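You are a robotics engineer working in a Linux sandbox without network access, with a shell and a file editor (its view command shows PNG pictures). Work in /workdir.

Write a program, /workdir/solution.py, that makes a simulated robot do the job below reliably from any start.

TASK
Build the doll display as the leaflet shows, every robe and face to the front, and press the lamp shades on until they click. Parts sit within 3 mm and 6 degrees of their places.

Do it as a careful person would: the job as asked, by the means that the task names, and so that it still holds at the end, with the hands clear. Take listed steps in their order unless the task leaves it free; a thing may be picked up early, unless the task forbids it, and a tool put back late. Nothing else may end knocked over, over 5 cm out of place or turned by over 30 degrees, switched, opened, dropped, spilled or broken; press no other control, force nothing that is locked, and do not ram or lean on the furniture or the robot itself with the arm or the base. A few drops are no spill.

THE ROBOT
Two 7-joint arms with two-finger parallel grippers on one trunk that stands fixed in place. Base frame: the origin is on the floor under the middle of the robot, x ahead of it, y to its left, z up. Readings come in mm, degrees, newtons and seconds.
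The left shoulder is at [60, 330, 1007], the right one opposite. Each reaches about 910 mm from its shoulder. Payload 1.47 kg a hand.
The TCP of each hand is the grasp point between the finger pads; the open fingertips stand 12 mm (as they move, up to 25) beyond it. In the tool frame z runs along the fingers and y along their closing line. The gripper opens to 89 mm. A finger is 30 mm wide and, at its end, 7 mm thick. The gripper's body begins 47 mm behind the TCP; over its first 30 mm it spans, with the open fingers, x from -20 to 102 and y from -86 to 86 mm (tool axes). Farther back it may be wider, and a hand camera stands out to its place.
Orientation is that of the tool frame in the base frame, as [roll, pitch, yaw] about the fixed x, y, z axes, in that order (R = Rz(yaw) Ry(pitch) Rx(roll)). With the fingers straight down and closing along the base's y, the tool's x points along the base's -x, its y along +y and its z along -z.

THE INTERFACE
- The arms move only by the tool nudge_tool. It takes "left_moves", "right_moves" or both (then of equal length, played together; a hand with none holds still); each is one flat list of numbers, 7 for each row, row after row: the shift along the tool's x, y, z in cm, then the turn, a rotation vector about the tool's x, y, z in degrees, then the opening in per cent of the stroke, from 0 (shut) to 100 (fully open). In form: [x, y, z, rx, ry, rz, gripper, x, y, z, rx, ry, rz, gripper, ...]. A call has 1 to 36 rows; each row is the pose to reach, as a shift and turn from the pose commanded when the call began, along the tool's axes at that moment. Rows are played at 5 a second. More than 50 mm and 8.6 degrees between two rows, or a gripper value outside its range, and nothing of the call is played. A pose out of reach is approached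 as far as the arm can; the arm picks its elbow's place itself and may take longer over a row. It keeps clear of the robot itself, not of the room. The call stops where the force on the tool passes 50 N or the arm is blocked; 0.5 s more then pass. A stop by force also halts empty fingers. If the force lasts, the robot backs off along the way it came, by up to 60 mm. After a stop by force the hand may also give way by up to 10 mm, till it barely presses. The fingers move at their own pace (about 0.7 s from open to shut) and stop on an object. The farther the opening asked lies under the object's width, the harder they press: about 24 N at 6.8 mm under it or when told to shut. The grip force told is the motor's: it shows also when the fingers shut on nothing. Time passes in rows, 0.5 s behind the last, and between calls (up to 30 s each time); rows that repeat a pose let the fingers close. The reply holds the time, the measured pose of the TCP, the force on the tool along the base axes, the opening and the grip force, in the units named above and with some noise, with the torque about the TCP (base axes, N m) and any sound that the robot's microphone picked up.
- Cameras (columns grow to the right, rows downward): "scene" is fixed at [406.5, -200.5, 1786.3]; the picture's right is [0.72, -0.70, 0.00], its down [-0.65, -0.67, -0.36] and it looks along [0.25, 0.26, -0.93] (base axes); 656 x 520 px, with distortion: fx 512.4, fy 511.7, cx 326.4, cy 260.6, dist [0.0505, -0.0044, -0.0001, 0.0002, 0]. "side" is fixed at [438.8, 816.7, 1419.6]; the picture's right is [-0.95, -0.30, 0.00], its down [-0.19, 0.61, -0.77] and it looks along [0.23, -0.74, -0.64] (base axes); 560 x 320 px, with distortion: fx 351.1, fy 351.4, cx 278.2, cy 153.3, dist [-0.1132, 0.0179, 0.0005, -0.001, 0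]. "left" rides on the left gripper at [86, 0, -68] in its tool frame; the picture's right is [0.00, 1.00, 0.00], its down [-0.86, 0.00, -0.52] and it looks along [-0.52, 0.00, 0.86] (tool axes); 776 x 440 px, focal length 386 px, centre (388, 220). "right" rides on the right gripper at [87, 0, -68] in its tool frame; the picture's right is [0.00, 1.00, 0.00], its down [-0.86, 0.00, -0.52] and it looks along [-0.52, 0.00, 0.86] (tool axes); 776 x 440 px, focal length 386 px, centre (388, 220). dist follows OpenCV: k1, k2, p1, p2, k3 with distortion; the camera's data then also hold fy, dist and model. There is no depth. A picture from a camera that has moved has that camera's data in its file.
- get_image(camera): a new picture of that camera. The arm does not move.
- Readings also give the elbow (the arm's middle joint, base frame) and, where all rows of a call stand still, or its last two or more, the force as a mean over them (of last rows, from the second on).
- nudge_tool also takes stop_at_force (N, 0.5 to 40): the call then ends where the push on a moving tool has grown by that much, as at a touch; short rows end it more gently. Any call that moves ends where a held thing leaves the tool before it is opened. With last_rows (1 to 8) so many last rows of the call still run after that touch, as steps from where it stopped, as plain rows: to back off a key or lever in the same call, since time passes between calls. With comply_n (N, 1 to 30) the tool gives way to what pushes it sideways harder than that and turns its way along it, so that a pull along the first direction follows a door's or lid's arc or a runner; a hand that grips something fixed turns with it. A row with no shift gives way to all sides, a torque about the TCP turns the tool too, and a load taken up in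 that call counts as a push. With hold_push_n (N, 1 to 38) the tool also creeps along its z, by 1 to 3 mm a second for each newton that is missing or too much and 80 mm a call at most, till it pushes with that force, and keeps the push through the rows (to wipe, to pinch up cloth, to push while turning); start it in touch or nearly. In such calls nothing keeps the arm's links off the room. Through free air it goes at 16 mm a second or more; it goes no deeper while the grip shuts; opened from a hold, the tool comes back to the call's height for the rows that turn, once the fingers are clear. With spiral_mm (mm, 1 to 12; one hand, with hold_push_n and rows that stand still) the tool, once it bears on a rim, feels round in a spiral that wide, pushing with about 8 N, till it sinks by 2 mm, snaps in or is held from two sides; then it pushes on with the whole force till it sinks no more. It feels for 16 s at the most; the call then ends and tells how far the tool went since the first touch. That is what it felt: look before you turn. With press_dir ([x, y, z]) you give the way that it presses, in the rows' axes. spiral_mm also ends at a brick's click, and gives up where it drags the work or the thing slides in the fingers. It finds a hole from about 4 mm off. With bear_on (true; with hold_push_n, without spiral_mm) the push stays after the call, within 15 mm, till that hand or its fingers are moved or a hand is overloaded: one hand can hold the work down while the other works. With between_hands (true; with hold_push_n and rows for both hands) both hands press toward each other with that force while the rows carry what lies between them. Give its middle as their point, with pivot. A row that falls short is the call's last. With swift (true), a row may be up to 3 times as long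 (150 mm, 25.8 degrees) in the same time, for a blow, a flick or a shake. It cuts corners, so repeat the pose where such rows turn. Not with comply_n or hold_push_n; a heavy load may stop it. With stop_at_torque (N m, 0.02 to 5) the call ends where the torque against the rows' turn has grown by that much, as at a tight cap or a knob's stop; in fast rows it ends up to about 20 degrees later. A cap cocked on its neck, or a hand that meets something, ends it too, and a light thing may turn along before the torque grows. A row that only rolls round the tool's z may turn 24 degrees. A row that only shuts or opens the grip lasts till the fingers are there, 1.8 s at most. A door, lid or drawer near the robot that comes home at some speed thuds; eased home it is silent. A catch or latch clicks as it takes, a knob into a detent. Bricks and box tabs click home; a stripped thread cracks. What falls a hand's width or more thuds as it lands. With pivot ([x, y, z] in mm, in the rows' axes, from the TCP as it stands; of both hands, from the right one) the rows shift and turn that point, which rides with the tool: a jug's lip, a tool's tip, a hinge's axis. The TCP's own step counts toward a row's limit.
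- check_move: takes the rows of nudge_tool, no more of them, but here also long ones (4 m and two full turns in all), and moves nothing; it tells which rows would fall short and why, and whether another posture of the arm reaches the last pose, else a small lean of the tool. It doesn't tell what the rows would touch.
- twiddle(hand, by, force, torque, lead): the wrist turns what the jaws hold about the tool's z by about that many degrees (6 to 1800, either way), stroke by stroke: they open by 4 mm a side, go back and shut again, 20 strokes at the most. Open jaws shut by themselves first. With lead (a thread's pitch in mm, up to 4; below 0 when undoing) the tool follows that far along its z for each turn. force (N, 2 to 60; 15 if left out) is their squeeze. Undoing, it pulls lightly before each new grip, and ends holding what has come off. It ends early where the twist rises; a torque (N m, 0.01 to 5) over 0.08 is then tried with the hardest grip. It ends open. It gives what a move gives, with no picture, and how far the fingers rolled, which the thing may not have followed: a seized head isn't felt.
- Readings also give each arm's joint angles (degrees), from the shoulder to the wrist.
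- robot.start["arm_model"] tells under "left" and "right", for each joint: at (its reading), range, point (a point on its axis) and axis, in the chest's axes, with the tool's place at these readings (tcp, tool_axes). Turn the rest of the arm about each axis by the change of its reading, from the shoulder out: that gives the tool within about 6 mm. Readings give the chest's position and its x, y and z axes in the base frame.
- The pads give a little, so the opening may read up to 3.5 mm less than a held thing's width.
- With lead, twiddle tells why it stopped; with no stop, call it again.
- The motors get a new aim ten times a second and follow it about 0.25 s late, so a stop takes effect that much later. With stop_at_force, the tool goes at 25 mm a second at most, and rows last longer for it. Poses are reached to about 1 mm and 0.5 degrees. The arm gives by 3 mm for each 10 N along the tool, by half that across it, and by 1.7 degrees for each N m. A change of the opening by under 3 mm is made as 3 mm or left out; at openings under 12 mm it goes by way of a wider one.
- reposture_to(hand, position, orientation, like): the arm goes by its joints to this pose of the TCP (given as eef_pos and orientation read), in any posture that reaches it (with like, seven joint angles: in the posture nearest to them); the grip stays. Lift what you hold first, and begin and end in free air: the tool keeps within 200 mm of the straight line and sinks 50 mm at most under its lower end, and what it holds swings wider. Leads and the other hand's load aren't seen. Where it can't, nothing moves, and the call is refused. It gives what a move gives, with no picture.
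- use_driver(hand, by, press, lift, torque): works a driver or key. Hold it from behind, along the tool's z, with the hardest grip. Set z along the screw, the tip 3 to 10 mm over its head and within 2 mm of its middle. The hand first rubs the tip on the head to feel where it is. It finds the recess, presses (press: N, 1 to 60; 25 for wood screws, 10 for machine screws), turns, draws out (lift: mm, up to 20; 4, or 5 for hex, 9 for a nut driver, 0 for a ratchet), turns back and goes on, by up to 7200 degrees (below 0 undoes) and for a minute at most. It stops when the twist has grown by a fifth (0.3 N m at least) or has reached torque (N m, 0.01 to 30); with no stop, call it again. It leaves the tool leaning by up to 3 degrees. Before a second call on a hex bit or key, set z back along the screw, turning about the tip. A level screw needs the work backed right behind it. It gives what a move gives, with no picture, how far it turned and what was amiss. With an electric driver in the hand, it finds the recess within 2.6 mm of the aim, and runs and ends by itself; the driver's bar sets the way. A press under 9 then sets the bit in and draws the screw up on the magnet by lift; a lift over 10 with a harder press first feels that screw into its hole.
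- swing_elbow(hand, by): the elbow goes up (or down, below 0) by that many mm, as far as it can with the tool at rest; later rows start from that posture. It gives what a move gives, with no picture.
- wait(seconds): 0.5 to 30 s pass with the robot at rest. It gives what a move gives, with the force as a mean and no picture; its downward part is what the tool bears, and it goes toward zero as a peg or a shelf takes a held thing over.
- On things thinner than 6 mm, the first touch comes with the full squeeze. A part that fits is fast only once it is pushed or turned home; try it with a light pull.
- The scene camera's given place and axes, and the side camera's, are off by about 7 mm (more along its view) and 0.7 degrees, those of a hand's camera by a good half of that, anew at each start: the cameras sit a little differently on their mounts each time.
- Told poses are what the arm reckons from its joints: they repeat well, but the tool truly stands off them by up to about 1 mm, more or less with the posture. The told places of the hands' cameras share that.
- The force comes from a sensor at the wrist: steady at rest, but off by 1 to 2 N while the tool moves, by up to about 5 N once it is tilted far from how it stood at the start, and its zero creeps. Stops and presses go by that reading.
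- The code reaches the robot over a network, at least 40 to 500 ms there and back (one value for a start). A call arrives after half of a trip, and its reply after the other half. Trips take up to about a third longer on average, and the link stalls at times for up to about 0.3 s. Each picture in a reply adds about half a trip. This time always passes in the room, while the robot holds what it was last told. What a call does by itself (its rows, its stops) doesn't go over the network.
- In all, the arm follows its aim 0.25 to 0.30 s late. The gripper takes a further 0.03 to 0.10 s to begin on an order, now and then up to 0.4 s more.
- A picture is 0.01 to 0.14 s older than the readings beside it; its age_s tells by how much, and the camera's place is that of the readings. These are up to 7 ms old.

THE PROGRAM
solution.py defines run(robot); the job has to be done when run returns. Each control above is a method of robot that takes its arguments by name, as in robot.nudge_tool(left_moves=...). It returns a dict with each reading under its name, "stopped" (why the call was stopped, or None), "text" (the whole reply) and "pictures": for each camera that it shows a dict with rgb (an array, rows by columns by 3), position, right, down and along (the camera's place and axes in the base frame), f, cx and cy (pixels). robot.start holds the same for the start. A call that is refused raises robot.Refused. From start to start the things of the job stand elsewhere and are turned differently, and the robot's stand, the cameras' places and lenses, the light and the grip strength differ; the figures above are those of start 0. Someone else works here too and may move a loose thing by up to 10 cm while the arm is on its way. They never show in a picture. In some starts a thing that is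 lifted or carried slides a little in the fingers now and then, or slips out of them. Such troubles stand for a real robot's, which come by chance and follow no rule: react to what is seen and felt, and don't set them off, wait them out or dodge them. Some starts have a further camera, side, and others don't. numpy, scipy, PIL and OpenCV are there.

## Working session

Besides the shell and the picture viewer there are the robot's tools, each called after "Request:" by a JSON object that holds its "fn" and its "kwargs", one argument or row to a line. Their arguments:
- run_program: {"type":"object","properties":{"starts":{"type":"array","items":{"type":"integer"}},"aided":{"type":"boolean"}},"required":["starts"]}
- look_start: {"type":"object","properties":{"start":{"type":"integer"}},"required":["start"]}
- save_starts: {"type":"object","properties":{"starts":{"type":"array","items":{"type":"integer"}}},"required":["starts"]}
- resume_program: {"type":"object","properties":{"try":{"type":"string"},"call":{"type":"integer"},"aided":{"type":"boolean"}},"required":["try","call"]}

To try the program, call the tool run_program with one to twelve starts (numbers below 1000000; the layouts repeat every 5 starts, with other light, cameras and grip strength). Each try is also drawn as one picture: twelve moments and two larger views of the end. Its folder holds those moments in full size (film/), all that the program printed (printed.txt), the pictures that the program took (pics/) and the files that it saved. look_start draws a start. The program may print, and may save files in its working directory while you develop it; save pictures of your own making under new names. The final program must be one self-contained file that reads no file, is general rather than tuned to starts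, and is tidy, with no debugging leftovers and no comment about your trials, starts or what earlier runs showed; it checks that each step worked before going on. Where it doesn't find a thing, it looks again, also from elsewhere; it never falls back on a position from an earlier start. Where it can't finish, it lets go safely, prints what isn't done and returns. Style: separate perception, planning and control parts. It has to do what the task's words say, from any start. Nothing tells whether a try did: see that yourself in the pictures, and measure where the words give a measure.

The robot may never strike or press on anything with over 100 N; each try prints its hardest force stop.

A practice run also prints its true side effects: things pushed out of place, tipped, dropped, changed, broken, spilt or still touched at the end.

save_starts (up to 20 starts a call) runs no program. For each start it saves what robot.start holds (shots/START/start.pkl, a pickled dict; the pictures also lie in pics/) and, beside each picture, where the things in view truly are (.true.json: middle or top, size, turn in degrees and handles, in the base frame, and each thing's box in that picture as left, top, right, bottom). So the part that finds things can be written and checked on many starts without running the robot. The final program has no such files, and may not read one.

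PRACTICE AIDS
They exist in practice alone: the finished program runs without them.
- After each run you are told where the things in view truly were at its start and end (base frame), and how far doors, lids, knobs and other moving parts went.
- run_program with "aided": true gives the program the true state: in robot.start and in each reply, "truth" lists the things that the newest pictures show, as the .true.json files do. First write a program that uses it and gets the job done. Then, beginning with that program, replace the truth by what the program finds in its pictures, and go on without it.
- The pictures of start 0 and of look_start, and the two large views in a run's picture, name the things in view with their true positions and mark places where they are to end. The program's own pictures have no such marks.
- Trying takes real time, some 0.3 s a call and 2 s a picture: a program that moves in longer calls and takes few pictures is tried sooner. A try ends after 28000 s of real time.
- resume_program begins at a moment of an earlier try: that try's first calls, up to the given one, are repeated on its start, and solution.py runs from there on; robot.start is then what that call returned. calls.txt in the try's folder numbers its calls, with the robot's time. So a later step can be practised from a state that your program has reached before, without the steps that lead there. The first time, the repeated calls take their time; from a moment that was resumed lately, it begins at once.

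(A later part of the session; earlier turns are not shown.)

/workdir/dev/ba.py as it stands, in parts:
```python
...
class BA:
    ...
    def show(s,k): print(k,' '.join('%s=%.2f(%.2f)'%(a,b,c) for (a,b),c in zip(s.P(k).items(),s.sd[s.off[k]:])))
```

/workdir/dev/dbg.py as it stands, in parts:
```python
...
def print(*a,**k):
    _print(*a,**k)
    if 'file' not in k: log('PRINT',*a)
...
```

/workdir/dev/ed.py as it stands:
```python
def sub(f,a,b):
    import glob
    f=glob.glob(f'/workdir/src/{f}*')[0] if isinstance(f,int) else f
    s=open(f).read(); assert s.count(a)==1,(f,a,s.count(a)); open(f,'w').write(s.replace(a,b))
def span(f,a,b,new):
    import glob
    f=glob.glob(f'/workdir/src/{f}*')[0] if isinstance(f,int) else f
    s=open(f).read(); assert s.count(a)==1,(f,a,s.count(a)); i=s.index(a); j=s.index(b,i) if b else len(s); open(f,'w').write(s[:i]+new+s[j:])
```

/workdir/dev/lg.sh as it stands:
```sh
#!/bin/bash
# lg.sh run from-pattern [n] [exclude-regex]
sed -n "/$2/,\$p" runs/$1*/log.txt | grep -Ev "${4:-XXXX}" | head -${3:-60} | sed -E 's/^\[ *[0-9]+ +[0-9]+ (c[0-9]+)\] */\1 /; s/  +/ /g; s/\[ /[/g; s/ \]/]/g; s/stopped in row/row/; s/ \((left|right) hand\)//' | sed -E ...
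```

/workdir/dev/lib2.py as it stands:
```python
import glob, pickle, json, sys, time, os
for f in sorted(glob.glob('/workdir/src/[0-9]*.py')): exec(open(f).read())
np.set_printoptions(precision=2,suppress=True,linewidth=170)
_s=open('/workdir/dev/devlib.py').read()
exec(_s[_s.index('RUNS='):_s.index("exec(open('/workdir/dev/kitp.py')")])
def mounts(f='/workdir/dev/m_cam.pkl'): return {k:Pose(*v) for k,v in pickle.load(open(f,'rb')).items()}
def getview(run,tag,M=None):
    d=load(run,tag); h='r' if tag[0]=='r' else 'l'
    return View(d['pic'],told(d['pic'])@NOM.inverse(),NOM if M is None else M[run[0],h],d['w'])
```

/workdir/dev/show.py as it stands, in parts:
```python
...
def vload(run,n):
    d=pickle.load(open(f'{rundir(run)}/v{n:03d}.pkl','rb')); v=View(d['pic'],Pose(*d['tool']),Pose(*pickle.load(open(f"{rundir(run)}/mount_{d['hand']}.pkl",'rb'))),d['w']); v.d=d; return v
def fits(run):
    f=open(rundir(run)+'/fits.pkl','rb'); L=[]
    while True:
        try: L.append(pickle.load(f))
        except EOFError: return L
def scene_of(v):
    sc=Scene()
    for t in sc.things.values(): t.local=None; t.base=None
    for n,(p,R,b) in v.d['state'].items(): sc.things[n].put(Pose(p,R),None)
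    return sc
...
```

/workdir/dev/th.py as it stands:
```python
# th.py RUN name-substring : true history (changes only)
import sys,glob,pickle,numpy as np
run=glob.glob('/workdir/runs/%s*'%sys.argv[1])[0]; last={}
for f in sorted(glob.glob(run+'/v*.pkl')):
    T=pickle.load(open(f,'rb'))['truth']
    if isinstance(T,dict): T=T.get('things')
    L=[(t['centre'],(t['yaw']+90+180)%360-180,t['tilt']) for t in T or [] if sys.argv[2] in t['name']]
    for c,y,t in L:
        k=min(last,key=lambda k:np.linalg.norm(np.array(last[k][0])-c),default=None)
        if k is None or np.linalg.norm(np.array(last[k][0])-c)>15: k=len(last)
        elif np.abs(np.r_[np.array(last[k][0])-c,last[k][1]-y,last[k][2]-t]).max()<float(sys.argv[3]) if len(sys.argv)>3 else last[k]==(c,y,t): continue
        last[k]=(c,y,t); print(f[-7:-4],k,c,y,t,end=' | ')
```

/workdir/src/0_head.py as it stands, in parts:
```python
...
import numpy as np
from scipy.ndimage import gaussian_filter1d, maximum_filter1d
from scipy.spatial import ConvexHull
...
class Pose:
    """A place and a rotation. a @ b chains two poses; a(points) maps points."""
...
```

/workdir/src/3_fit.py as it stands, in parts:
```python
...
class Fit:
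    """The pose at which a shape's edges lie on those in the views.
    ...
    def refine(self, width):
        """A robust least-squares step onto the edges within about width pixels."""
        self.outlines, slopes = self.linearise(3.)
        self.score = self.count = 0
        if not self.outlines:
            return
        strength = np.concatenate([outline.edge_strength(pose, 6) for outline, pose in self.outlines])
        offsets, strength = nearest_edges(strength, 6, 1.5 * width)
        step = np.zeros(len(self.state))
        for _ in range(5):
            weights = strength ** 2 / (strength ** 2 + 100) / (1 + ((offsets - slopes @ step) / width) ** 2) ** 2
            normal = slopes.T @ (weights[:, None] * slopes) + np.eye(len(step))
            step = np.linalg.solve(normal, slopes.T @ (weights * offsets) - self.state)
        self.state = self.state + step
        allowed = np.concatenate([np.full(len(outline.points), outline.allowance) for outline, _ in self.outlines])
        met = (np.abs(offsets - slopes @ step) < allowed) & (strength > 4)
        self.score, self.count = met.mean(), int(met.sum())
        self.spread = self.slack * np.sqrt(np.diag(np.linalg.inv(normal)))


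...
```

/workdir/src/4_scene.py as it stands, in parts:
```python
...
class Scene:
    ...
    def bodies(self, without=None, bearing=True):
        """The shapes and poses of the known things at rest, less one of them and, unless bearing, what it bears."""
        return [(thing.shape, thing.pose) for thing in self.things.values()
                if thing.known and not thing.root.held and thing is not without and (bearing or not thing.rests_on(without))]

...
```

View /tmp/a.png

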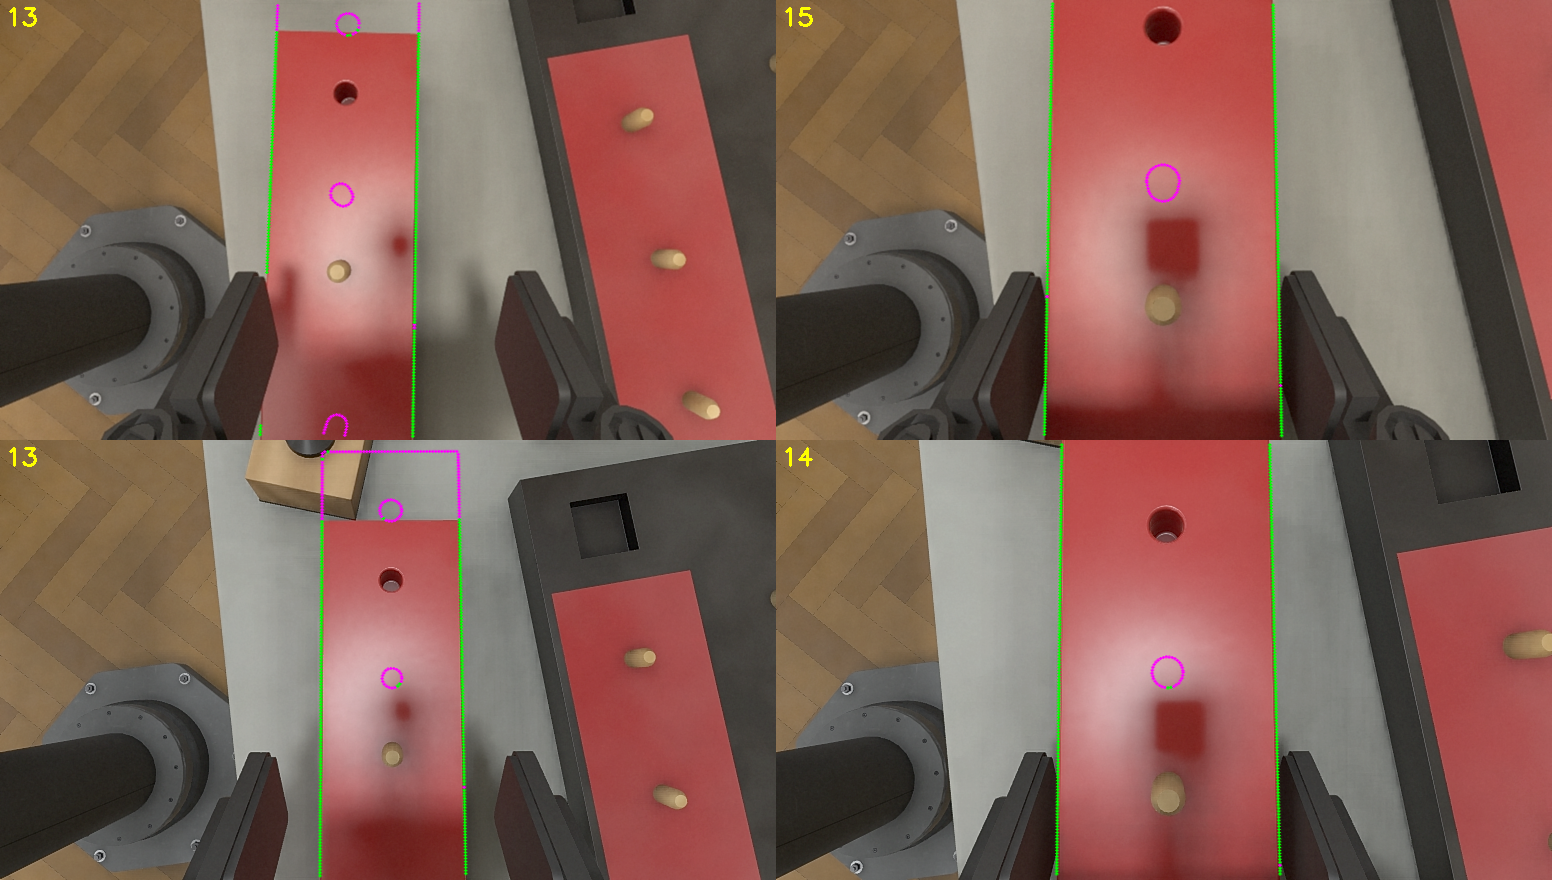

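```bash
cd /workdir && cat dev/show.py | head -30 && cat > /tmp/e.py <<'E'
exec(open('/workdir/dev/ed.py').read())
sub(3,'''        self.score, self.count = met.mean(), int(met.sum())
        self.spread = self.slack * np.sqrt(np.diag(np.linalg.inv(normal)))
''','''        shifts = slopes[:, :3] / self.slack[:3]
        floor = 0.01 * np.sum(shifts ** 2) * np.eye(3)
        weakest = eigvalsh(shifts[met].T @ shifts[met] + met.mean() * floor, shifts.T @ shifts + floor)[0]
        self.score, self.count, self.weakest = met.mean(), int(met.sum()), weakest
''')
sub(0,"from scipy.ndimage","from scipy.linalg import eigvalsh\nfrom scipy.ndimage")
E
python3 /tmp/e.py; grep -c "\.spread" src/*.py; cat > dev/t5.py <<'E'
__name__='x'; exec(open('/workdir/dev/show.py').read())
import collections
D=collections.defaultdict(list)
for run in sys.argv[1:]:
    cache={}
    for nm,ns,p,R,s in fits(run):
        if s<0.45: continue
        vs=[cache.setdefault(n,None) or vload(run,n) for n in ns]
        if not vs: continue
        sc=scene_of(vs[-1]); t=sc.things[nm]
        f=Fit.__new__(Fit); f.guess=Pose(p,R); f.slack=np.full(6,.1); f.axes=np.eye(3); f.blockers=sc.bodies(t); f.sights=[(t.shape,v) for v in vs]; f.pivot=p; f.state=np.zeros(6)
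        if t.held: f.blockers=()
        else:
            for o in sc.things.values():
                if o.known and o.held: f.blockers=f.blockers+[(o.shape,o.pose)]
        f.refine(0.7)
        if f.count: D[nm.split()[-1],t.held,len(ns)>2].append((f.score,f.weakest,f.count,run[-2:],ns[-1]))
for k in sorted(D):
    L=sorted(D[k],key=lambda e:e[1]); a=np.array([e[:2] for e in L]); print(*k,len(L),'weak',np.percentile(a[:,1],[0,5,50]).round(2),' '.join('%.2f/%.2f@%s:%d'%(e[0],e[1],e[3],e[4]) for e in L[:4]))
E
OMP_NUM_THREADS=1 python3 dev/t5.py 032_start35 032_start37 032_start39 032_start42 032_start41
```

```text
# show.py run n[,n..] [scale] [cols]: views with the fits made on them ; n:name crops to that thing
exec(open('/workdir/dev/lib2.py').read())
def rundir(r): return sorted(glob.glob(f'/workdir/runs/{r}*'))[0]
def vload(run,n):
    d=pickle.load(open(f'{rundir(run)}/v{n:03d}.pkl','rb')); v=View(d['pic'],Pose(*d['tool']),Pose(*pickle.load(open(f"{rundir(run)}/mount_{d['hand']}.pkl",'rb'))),d['w']); v.d=d; return v
def fits(run):
    f=open(rundir(run)+'/fits.pkl','rb'); L=[]
    while True:
        try: L.append(pickle.load(f))
        except EOFError: return L
def scene_of(v):
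    sc=Scene()
    for t in sc.things.values(): t.local=None; t.base=None
    for n,(p,R,b) in v.d['state'].items(): sc.things[n].put(Pose(p,R),None)
    return sc
if __name__=='__main__':
    run=sys.argv[1]; F=fits(run); ims=[]; scale=float(sys.argv[3]) if len(sys.argv)>3 else 1; size=None
    for a in sys.argv[2].split(','):
        n,_,name=a.partition(':'); n=int(n); v=vload(run,n); sc=scene_of(v); it={}
        for nm,ns,p,R,s in F:
            if n in ns and name in nm and (nm not in it or ns[-1]==n): it[nm]=(Outline(sc.things[nm].shape,Pose(p,R),v,sc.bodies(sc.things[nm])),Pose(p,R))
        im=draw(v,list(it.values()),4 if name else scale,15 if name else None); size=size or (name and 500)
        cv2.putText(im,a,(5,25),0,.8,(0,255,255),2); ims.append(im)
    mont(ims,int(sys.argv[4]) if len(sys.argv)>4 else 2,size=size or None)
src/0_head.py:0
src/1_solids.py:0
src/2_kit.py:0
src/3_fit.py:0
src/4_scene.py:0
src/5_plan.py:0
src/6_control.py:0
block False False 2 weak [0.77 0.78 0.89] 0.93/0.77@41:44 1.00/1.00@41:76
block False True 10 weak [0.75 0.76 0.83] 0.87/0.75@41:73 0.88/0.76@41:44 0.88/0.77@39:101 0.85/0.77@39:113
body False False 211 weak [0.37 0.74 0.87] 0.46/0.37@39:105 0.74/0.62@35:35 0.75/0.62@41:198 0.81/0.69@39:34
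body False True 74 weak [0.64 0.75 0.89] 0.76/0.64@41:87 0.90/0.65@39:93 0.87/0.70@41:86 0.80/0.75@41:74
dais False False 150 weak [0.33 0.45 0.78] 0.56/0.33@41:156 0.64/0.37@41:162 0.63/0.39@42:85 0.64/0.41@35:87
dais False True 21 weak [0.39 0.46 0.79] 0.76/0.39@42:12 0.77/0.46@35:12 0.80/0.73@37:159 0.86/0.75@41:43
head False False 166 weak [0.48 0.64 0.81] 0.65/0.48@41:194 0.68/0.53@41:182 0.76/0.55@42:38 0.69/0.60@42:126
head False True 74 weak [0.54 0.59 0.74] 0.74/0.54@39:117 0.73/0.55@41:87 0.77/0.57@39:117 0.72/0.58@39:115
leaf False False 157 weak [0.23 0.56 0.84] 0.76/0.23@35:89 0.84/0.31@37:81 0.87/0.48@42:70 0.96/0.50@39:72
leaf False True 42 weak [0.64 0.71 0.83] 0.81/0.64@39:111 0.85/0.71@42:149 0.85/0.71@41:226 0.90/0.72@37:161
rack False False 2 weak [0.76 0.78 0.88] 0.91/0.76@41:44 1.00/1.00@41:76
rack False True 4 weak [0.35 0.36 0.43] 0.78/0.35@39:111 0.77/0.38@39:93 0.71/0.47@41:82 0.79/0.55@39:103
shade False False 62 weak [0.69 0.73 0.93] 0.87/0.69@39:64 0.84/0.70@42:59 0.88/0.72@41:144 0.86/0.73@41:139
shade False True 30 weak [0.59 0.63 0.79] 0.75/0.59@39:117 0.72/0.63@39:111 0.76/0.63@42:139 0.84/0.68@35:155
stem False False 73 weak [0.83 0.91 0.98] 0.91/0.83@37:55 0.97/0.87@39:96 0.93/0.89@35:44 0.96/0.90@37:63
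stem False True 7 weak [0.8  0.82 0.87] 0.95/0.80@39:111 0.97/0.85@39:101 0.96/0.87@39:93 0.96/0.87@39:100
step False False 135 weak [0.1  0.1  0.41] 0.68/0.10@41:79 0.85/0.10@41:51 0.85/0.10@41:53 0.85/0.10@41:50
step False True 3 weak [0.58 0.6  0.79] 0.68/0.58@39:117 0.97/0.79@39:92 0.96/0.90@39:100
tree False False 64 weak [0.72 0.74 0.83] 0.85/0.72@35:141 0.79/0.72@41:203 0.78/0.73@41:202 0.79/0.74@37:138
tree False True 28 weak [0.37 0.46 0.72] 0.46/0.37@41:226 0.51/0.45@41:216 0.53/0.49@39:168 0.60/0.56@39:166
```

```bash
cd /workdir && W=170 dev/lg.sh 032_start36 "===== step 3" 16 "inserted,|fit dais"; echo; W=170 dev/lg.sh 032_start41 "===== step 3" 16 "inserted,|fit dais"; echo;  W=170 dev/lg.sh 032_start39 "===== pink body 1" 12 "inserted,|fit dais";
```

```text
c366 ===== step 3
c367 look 77 l [449.8 400. 1079.8] (0,20) w56.0 ag134
c367 fit step held [77] OK 0.88/118 d [-0.1 -0.1 -0.1] [-0.1 0. 0.] at [444.2 400.2 1047.6] [-14.9 0.4 -90.] 
c367 plan step NONE
c373 nudge l 36 {'saf': 5} [449.8 399.5 811.5] F [0.4 -0.4 -2.6] w56.0 
c374 nudge l 36 {'saf': 5} [450.1 399.5 775.4] F [0.4 -0.4 -2.5] w56.0 row 22: FORCE
c375 sound ['heard: thud']
c375 fingers 67 w67.5 [450.3 399.7 775.] F [0.3 -0.3 -0.7]
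c377 look 78 l [449.1 399.8 851.5] (0,20) w67.5 ag55
c377 fit step [78] FAIL 0.06/11 d [0. -0.2 -0.] [-0. 0.1 0.] at [444.4 399.6 743.2] [-15.1 0.6 -90.1] 
c377 fit step [78] FAIL 0.06/11 d [0. -0.2 -0.] [-0. 0.1 0.] at [444.4 399.6 743.2] [-15.1 0.6 -90.1] 
c377 PRINT step: the step isn't where it was
c378 fingers 67 w67.5 [449.1 399.8 851.5] F [0.7 -0.3 -0.9]
c379 nudge l 5 {'saf': 8} [449.2 400.2 870.4] F [0.5 -0.3 -1.] w67.5 
c380 fingers 88.8 w89.0 [449.7 -400. 1079.9] F [0.2 -1.2 1.2]
c381 nudge r 2 {'saf': 8} [449.7 -400. 1079.9] F [0.3 -1.2 1.1] w89.0 

c367 ===== step 3
c368 look 78 l [449.8 400.8 1079.5] (0,20) w56.0 ag134
c368 fit step held [78] OK 0.85/100 d [-0.2 -0.1 -0.3] [-0.2 0. -0.] at [445.3 400.8 1042.9] [-13. 0.1 -90.] 
c368 plan step NONE
c372 nudge l 31 {'saf': 5} [563.9 509.6 794.4] F [0.3 -1.6 -1.9] w56.0 row 24: FORCE
c373 fingers 67 w67.5 [564.1 509.8 794.9] F [0. -1.9 -0.1]
c375 look 79 l [564.6 510.2 862.6] (0,20) w67.5 ag74
c375 fit step [79] OK 0.69/78 d [-1.1 13.6 -3.] [13.7 21.6 5.1] at [558.3 523.2 754.8] [-0.4 22.2 -90.2] 
c375 PLACED step seated False turn 87.5
c375 ===== step 4
c375 plan step NONE
c375 PRINT step: no grip suits it
c376 fingers 67 w67.5 [564.5 510. 862.3] F [0.4 -1.8 -0.2]
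c377 nudge l 3 {'saf': 8} [564.3 510. 870.] F [0.3 -1.6 -0.3] w67.5 
c378 fingers 88.8 w88.8 [450.2 -399.9 1080.] F [0.4 0. 0.3]
c379 nudge r 2 {'saf': 8} [450.2 -399.9 1080.1] F [0.2 -0.1 0.6] w88.8 

c371 ===== pink body 1
c371 plan pink body right (12,35) (-4,35) dais [681.7 117.3 760.] 5.1 grip [-2.1 0.3 29.6] [180. -35. -9.]
c377 look 88 r [816.1 -225.6 815.8] (12,35) w53.3 ag96
c377 fit pink body [88] OK 0.94/178 d [-0.6 0. 1.5] [0. -0. -0.] at [817.9 -225. 741.5] [0. -0. 21.1] TRUE d[-0.9 -0.] foot 740 yaw 22 tilt 0
c380 look 89 r [815.7 -226.1 769.7] (12,35) w53.3 ag95
c380 fit pink body [89] OK 0.85/225 d [0.1 -0.5 0.8] [0. -0. 0.] at [817.9 -225.5 740.8] [0. -0. 21.1] TRUE d[-0.9 0.5] foot 740 yaw 22 tilt 0
c382 fingers 0 w42.8 [815.7 -226. 769.6] F [-0.1 -0.1 -0.7]
c383 lifted [-0.4 -0.1 -0.5]
c384 look 90 r [815.6 -225.3 788.4] (12,35) w42.8 ag95
c384 fit pink body held [90] OK 0.84/212 d [0.3 0.2 2.1] [0.4 0.1 0.] at [818.1 -224.6 760.9] [0.4 0.1 21.1] TRUE d[-1.2 -0.3] foot 759 yaw 22 tilt 0
c384 plan pink body NONE
c384 PRINT pink body: no grip suits it
```

```bash
cd /workdir && W=165 dev/lg.sh 032_start40 "===== pink body 1" 100 "inserted,|fingers|look|lifted|insert " | grep -vE "c(4[0-9][0-9]|5[0-9][0-9]) (fit|find) (.*head|.*shade|.*block|.*tree|green|blue|purple)" | head -48; python3 dev/th.py 032_start40 dais 1.5
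```

```text
c373 ===== pink body 1
c373 plan pink body right (31,40) (-2,40) dais [672.2 125.7 760.] -2.4 grip [-3.8 0. 29.3] [180. -40. 0.]
c380 fit pink body [87] OK 0.95/181 d [-0.6 -0.4 0.] [-0. -0. -0.2] at [826.6 -226.9 740.] [-0. -0. 30.9] TRUE d[0.4 0.9] foot 740 yaw 31 tilt 0
c383 fit pink body [88] OK 0.95/253 d [0.6 -0. 0.4] [-0. -0. -0.2] at [827.3 -226.9 740.4] [-0. -0. 30.8] TRUE d[-0.3 0.9] foot 740 yaw 31 tilt 0
c387 fit pink body held [89] OK 0.90/227 d [-0.7 -0.5 0.5] [0.2 -0.3 0.1] at [826.7 -227.2 758.8] [0.2 -0.3 30.9] TRUE d[-0.6 1.3] foot 758 yaw 31 tilt 1
c390 fit pink body held [90] OK 0.93/225 d [-1.1 -0. 0.2] [-0.3 1.2 -2.6] at [632.3 127.6 776.9] [-0.3 1.3 -5.2] TRUE d[-0.8 1.4] foot 776 yaw -5 tilt 2
c390 fit dais [90] OK 0.97/253 d [0.2 -1.3 -0.3] [-0. -0. -0.] at [715.9 62.5 739.7] [-0. -0. -2.4] TRUE d[-0.9 1.5] foot 740 yaw -2 tilt 0
c394 fit pink body held [91] OK 0.93/222 d [-0.2 0. 0.1] [0. 0.2 -0.1] at [672.6 124.4 777.2] [-0.2 0.1 -2.5] TRUE d[-0.6 0.5] foot 776 yaw -3 tilt 0
c394 fit dais [90, 91] OK 0.84/350 d [-0.1 0.2 -0.1] [0.1 -0. 0.] at [715.8 62.7 739.9] [0.1 -0. -2.4] TRUE d[-0.8 1.3] foot 740 yaw -2 tilt 0
c396 nudge r 24 {'saf': 6} [669.6 124.6 789.6] F [-0.4 0.3 1.4] w43.6 row 17: FORCE
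c399 fit pink body [92] OK 0.93/179 d [0.1 0.2 0.] [-0. -0.1 -0.1] at [672.5 124.8 760.9] [-0.1 -0.2 -2.6] TRUE d[-0.4 0.2] foot 760 yaw -3 tilt 0
c399 PLACED pink body seated True turn -0.3
c399 ===== yellow body 1
c399 plan yellow body right (26,45) (52,45) dais [670. 64.8 760.] -2.4 grip [-3.2 -4.5 28.9] [180. -45. 54.]
c402 fit yellow body [93] OK 0.97/191 d [0.4 -0.6 0.] [0. -0. 0.] at [557.1 -154.9 740.] [0. -0. -27.8] TRUE d[-0.1 0.9] foot 740 yaw -27 tilt 0
c405 fit yellow body [94] OK 0.95/269 d [0. -0. -0.] [0. -0. 0.] at [557.1 -154.9 740.] [0. -0. -27.8] TRUE d[-0.1 0.9] foot 740 yaw -27 tilt 0
c409 fit yellow body held [95] OK 0.91/231 d [0.1 -0.6 0.1] [0.3 -0.6 0.3] at [557. -155.7 759.4] [0.3 -0.6 -27.5] TRUE d[0.3 0.7] foot 759 yaw -27 tilt 0
c412 fit yellow body held [96] OK 0.93/213 d [0.1 0. 1.5] [3.1 -2.1 -0.3] at [645.8 33.7 784.5] [3. -2. -2.8] TRUE d[-1.1 0.3] foot 782 yaw -2 tilt 3
c412 fit dais [96] OK 0.99/184 d [0. -0.1 -0.] [-0. -0. -0.1] at [716. 62.9 740.] [-0. -0. -2.5] TRUE d[-1. 1.1] foot 740 yaw -2 tilt 0
c412 plan yellow body right (51,44) (52,41) None [560. 150. 740.] -2.5 grip [-1.5 -2.3 27.5] [-179.6 -40.8 53.9]
c416 fit yellow body held [97] OK 0.91/210 d [-0.1 -0. -0.1] [0. 0.1 -0.] at [560.3 149.8 756.9] [-0.1 -0.1 -2.5] TRUE d[-0.3 1.1] foot 756 yaw -2 tilt 0
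c419 nudge r 21 {'saf': 6} [669.2 60.5 798.7] F [-0.1 0.5 0.9] w41.8 row 5: FORCE
c423 fit yellow body held [98] OK 0.93/212 d [0.1 -0. 0.1] [-0.1 -0.5 -0.2] at [645. 33.5 783.2] [-0.3 -0.5 -2.5] TRUE d[-0.8 1.4] foot 782 yaw -2 tilt 1
c423 fit dais [98] OK 0.86/96 d [22.9 -14.9 -0.6] [-0. 0. 4.6] at [738.8 48. 739.4] [-0. 0. 2.1] TRUE d[-0.8 1.] foot 740 yaw 2 tilt 0
c423 plan yellow body NONE
c423 PRINT yellow body: no grip suits it
c425 nudge l 2 {'saf': 8} [450. 399.9 1079.8] F [-0.8 0.1 0.6] w88.9 
c428 SWING WITH LOAD
c452 fit dais [103, 104, 102, 100] OK 0.89/503 d [-0.3 2.1 -0.3] [0. -0. 0.] at [738.5 50.1 739.7] [0. -0. 2.2] TRUE d[-0.5 -1.1] foot 740 yaw 2 tilt 0
c452 fit rack [100, 99, 104, 101] OK 0.78/809 d [-0.4 -0.4 -0.3] [0. 0. 0.] at [722.5 310.5 739.7] [0. 0. -1.5] 
c452 fit step [103, 104, 102, 100] OK 0.94/256 d [-1.1 1.1 0.5] [0. -0. 0.1] at [763.4 52.1 760.5] [0. -0. 2.3] TRUE d[0.6 -1.1] foot 760 yaw 2 tilt 0
c452 fit right stem [103, 104] OK 0.95/36 d [0.1 0.1 0.] [-0. 0. 0.] at [768.5 -57.2 787.] [-0. 0. 2.1] TRUE d[0.5 -1.8] foot 787 yaw 38 tilt 0
c452 fit left stem [103, 104, 100, 101] OK 0.99/74 d [-0.2 -1.3 -0.5] [0. 0. -0.] at [759.4 161.3 786.5] [0. 0. 2.1] 
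c452 fit right leaf [103, 104, 101] OK 0.98/321 d [-1. -0.7 0.3] [0.4 3.6 0.4] at [808.5 -35.7 746.3] [0.2 3.5 2.7] TRUE d[0.9 -2.2] foot 746 yaw -178 tilt 3
c452 fit left leaf [103, 104, 100, 101] OK 0.92/559 d [1.8 -1.1 0.1] [-0. 1.9 -0.2] at [803. 143. 746.1] [-0. 1.5 2.2] TRUE d[-0.1 -1.1] foot 746 yaw 2 tilt 2
c452 fit middle leaf [103, 104, 100, 101] OK 0.96/435 d [0. 0. 0.3] [-0. -0.5 -0.] at [806.6 53.1 746.3] [0.1 -0.3 2.3] TRUE d[-0.3 -1.] foot 746 yaw 2 tilt 0
c452 fit pink body [103, 104, 102, 100] OK 0.92/371 d [-0.3 -0.7 1.6] [-0. 0. -0.] at [690. 107.9 761.6] [-0. 0. 2.] TRUE d[0. -0.9] foot 760 yaw 2 tilt 0
c452 ===== right leaf 2
c453 fit yellow body held [105] OK 0.92/210 d [-0. 0. 0.1] [-0. -0. -0.1] at [442.5 -400.2 1053.7] [-17.5 11.2 -55.9] TRUE d[0.5 0.9] foot 1042 yaw -52 tilt 21
c453 plan yellow body NONE
c457 nudge r 32 {'saf': 5} [597.6 -179.5 774.1] F [0. 0.6 0.5] w41.8 row 18: FORCE
c460 fit yellow body [106] OK 0.96/162 d [-2.5 -0.5 -6.4] [17.3 -11.7 -0.] at [587.9 -180.2 741.1] [-0. -0.2 -52.4] TRUE d[0.2 1.1] foot 740 yaw -54 tilt 0
c460 PLACED yellow body seated True turn -54.7
c466 fit right leaf [107] OK 0.92/183 d [-0. -0. 0.] [0. -0.6 -0.] at [809.9 -37.5 746.] [0.2 2.9 2.7] TRUE d[0.2 -0.4] foot 746 yaw -178 tilt 3
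c466 fit middle leaf [107] OK 0.93/175 d [1.1 -0.3 0.5] [0.5 -0. -0.3] at [807.4 52.2 746.5] [0.6 -0.3 2.] TRUE d[-1. 0.6] foot 746 yaw 2 tilt 0
c469 nudge r 31 {'saf': 4} [812.5 -38.2 928.3] F [-0.1 0.3 1.8] w0.0 row 15: FORCE
c475 fit right leaf [108] OK 0.82/246 d [-0. -0. -0.] [0.4 -0.2 -0.7] at [810.9 -37.8 746.] [0.4 -0.2 1.9] TRUE d[-1.7 0.3] foot 746 yaw -178 tilt 0
c475 fit middle leaf [108] OK 0.89/224 d [0. -0. 0.] [0.4 0.1 -0.3] at [807.4 52.2 746.] [1. -0.2 1.7] TRUE d[-1.1 1.2] foot 746 yaw 2 tilt 0
001 0 [715.0, 64.0, 755.0] -2.0 0 | 098 1 [738.0, 49.0, 755.0] 2.0 0 | 
```

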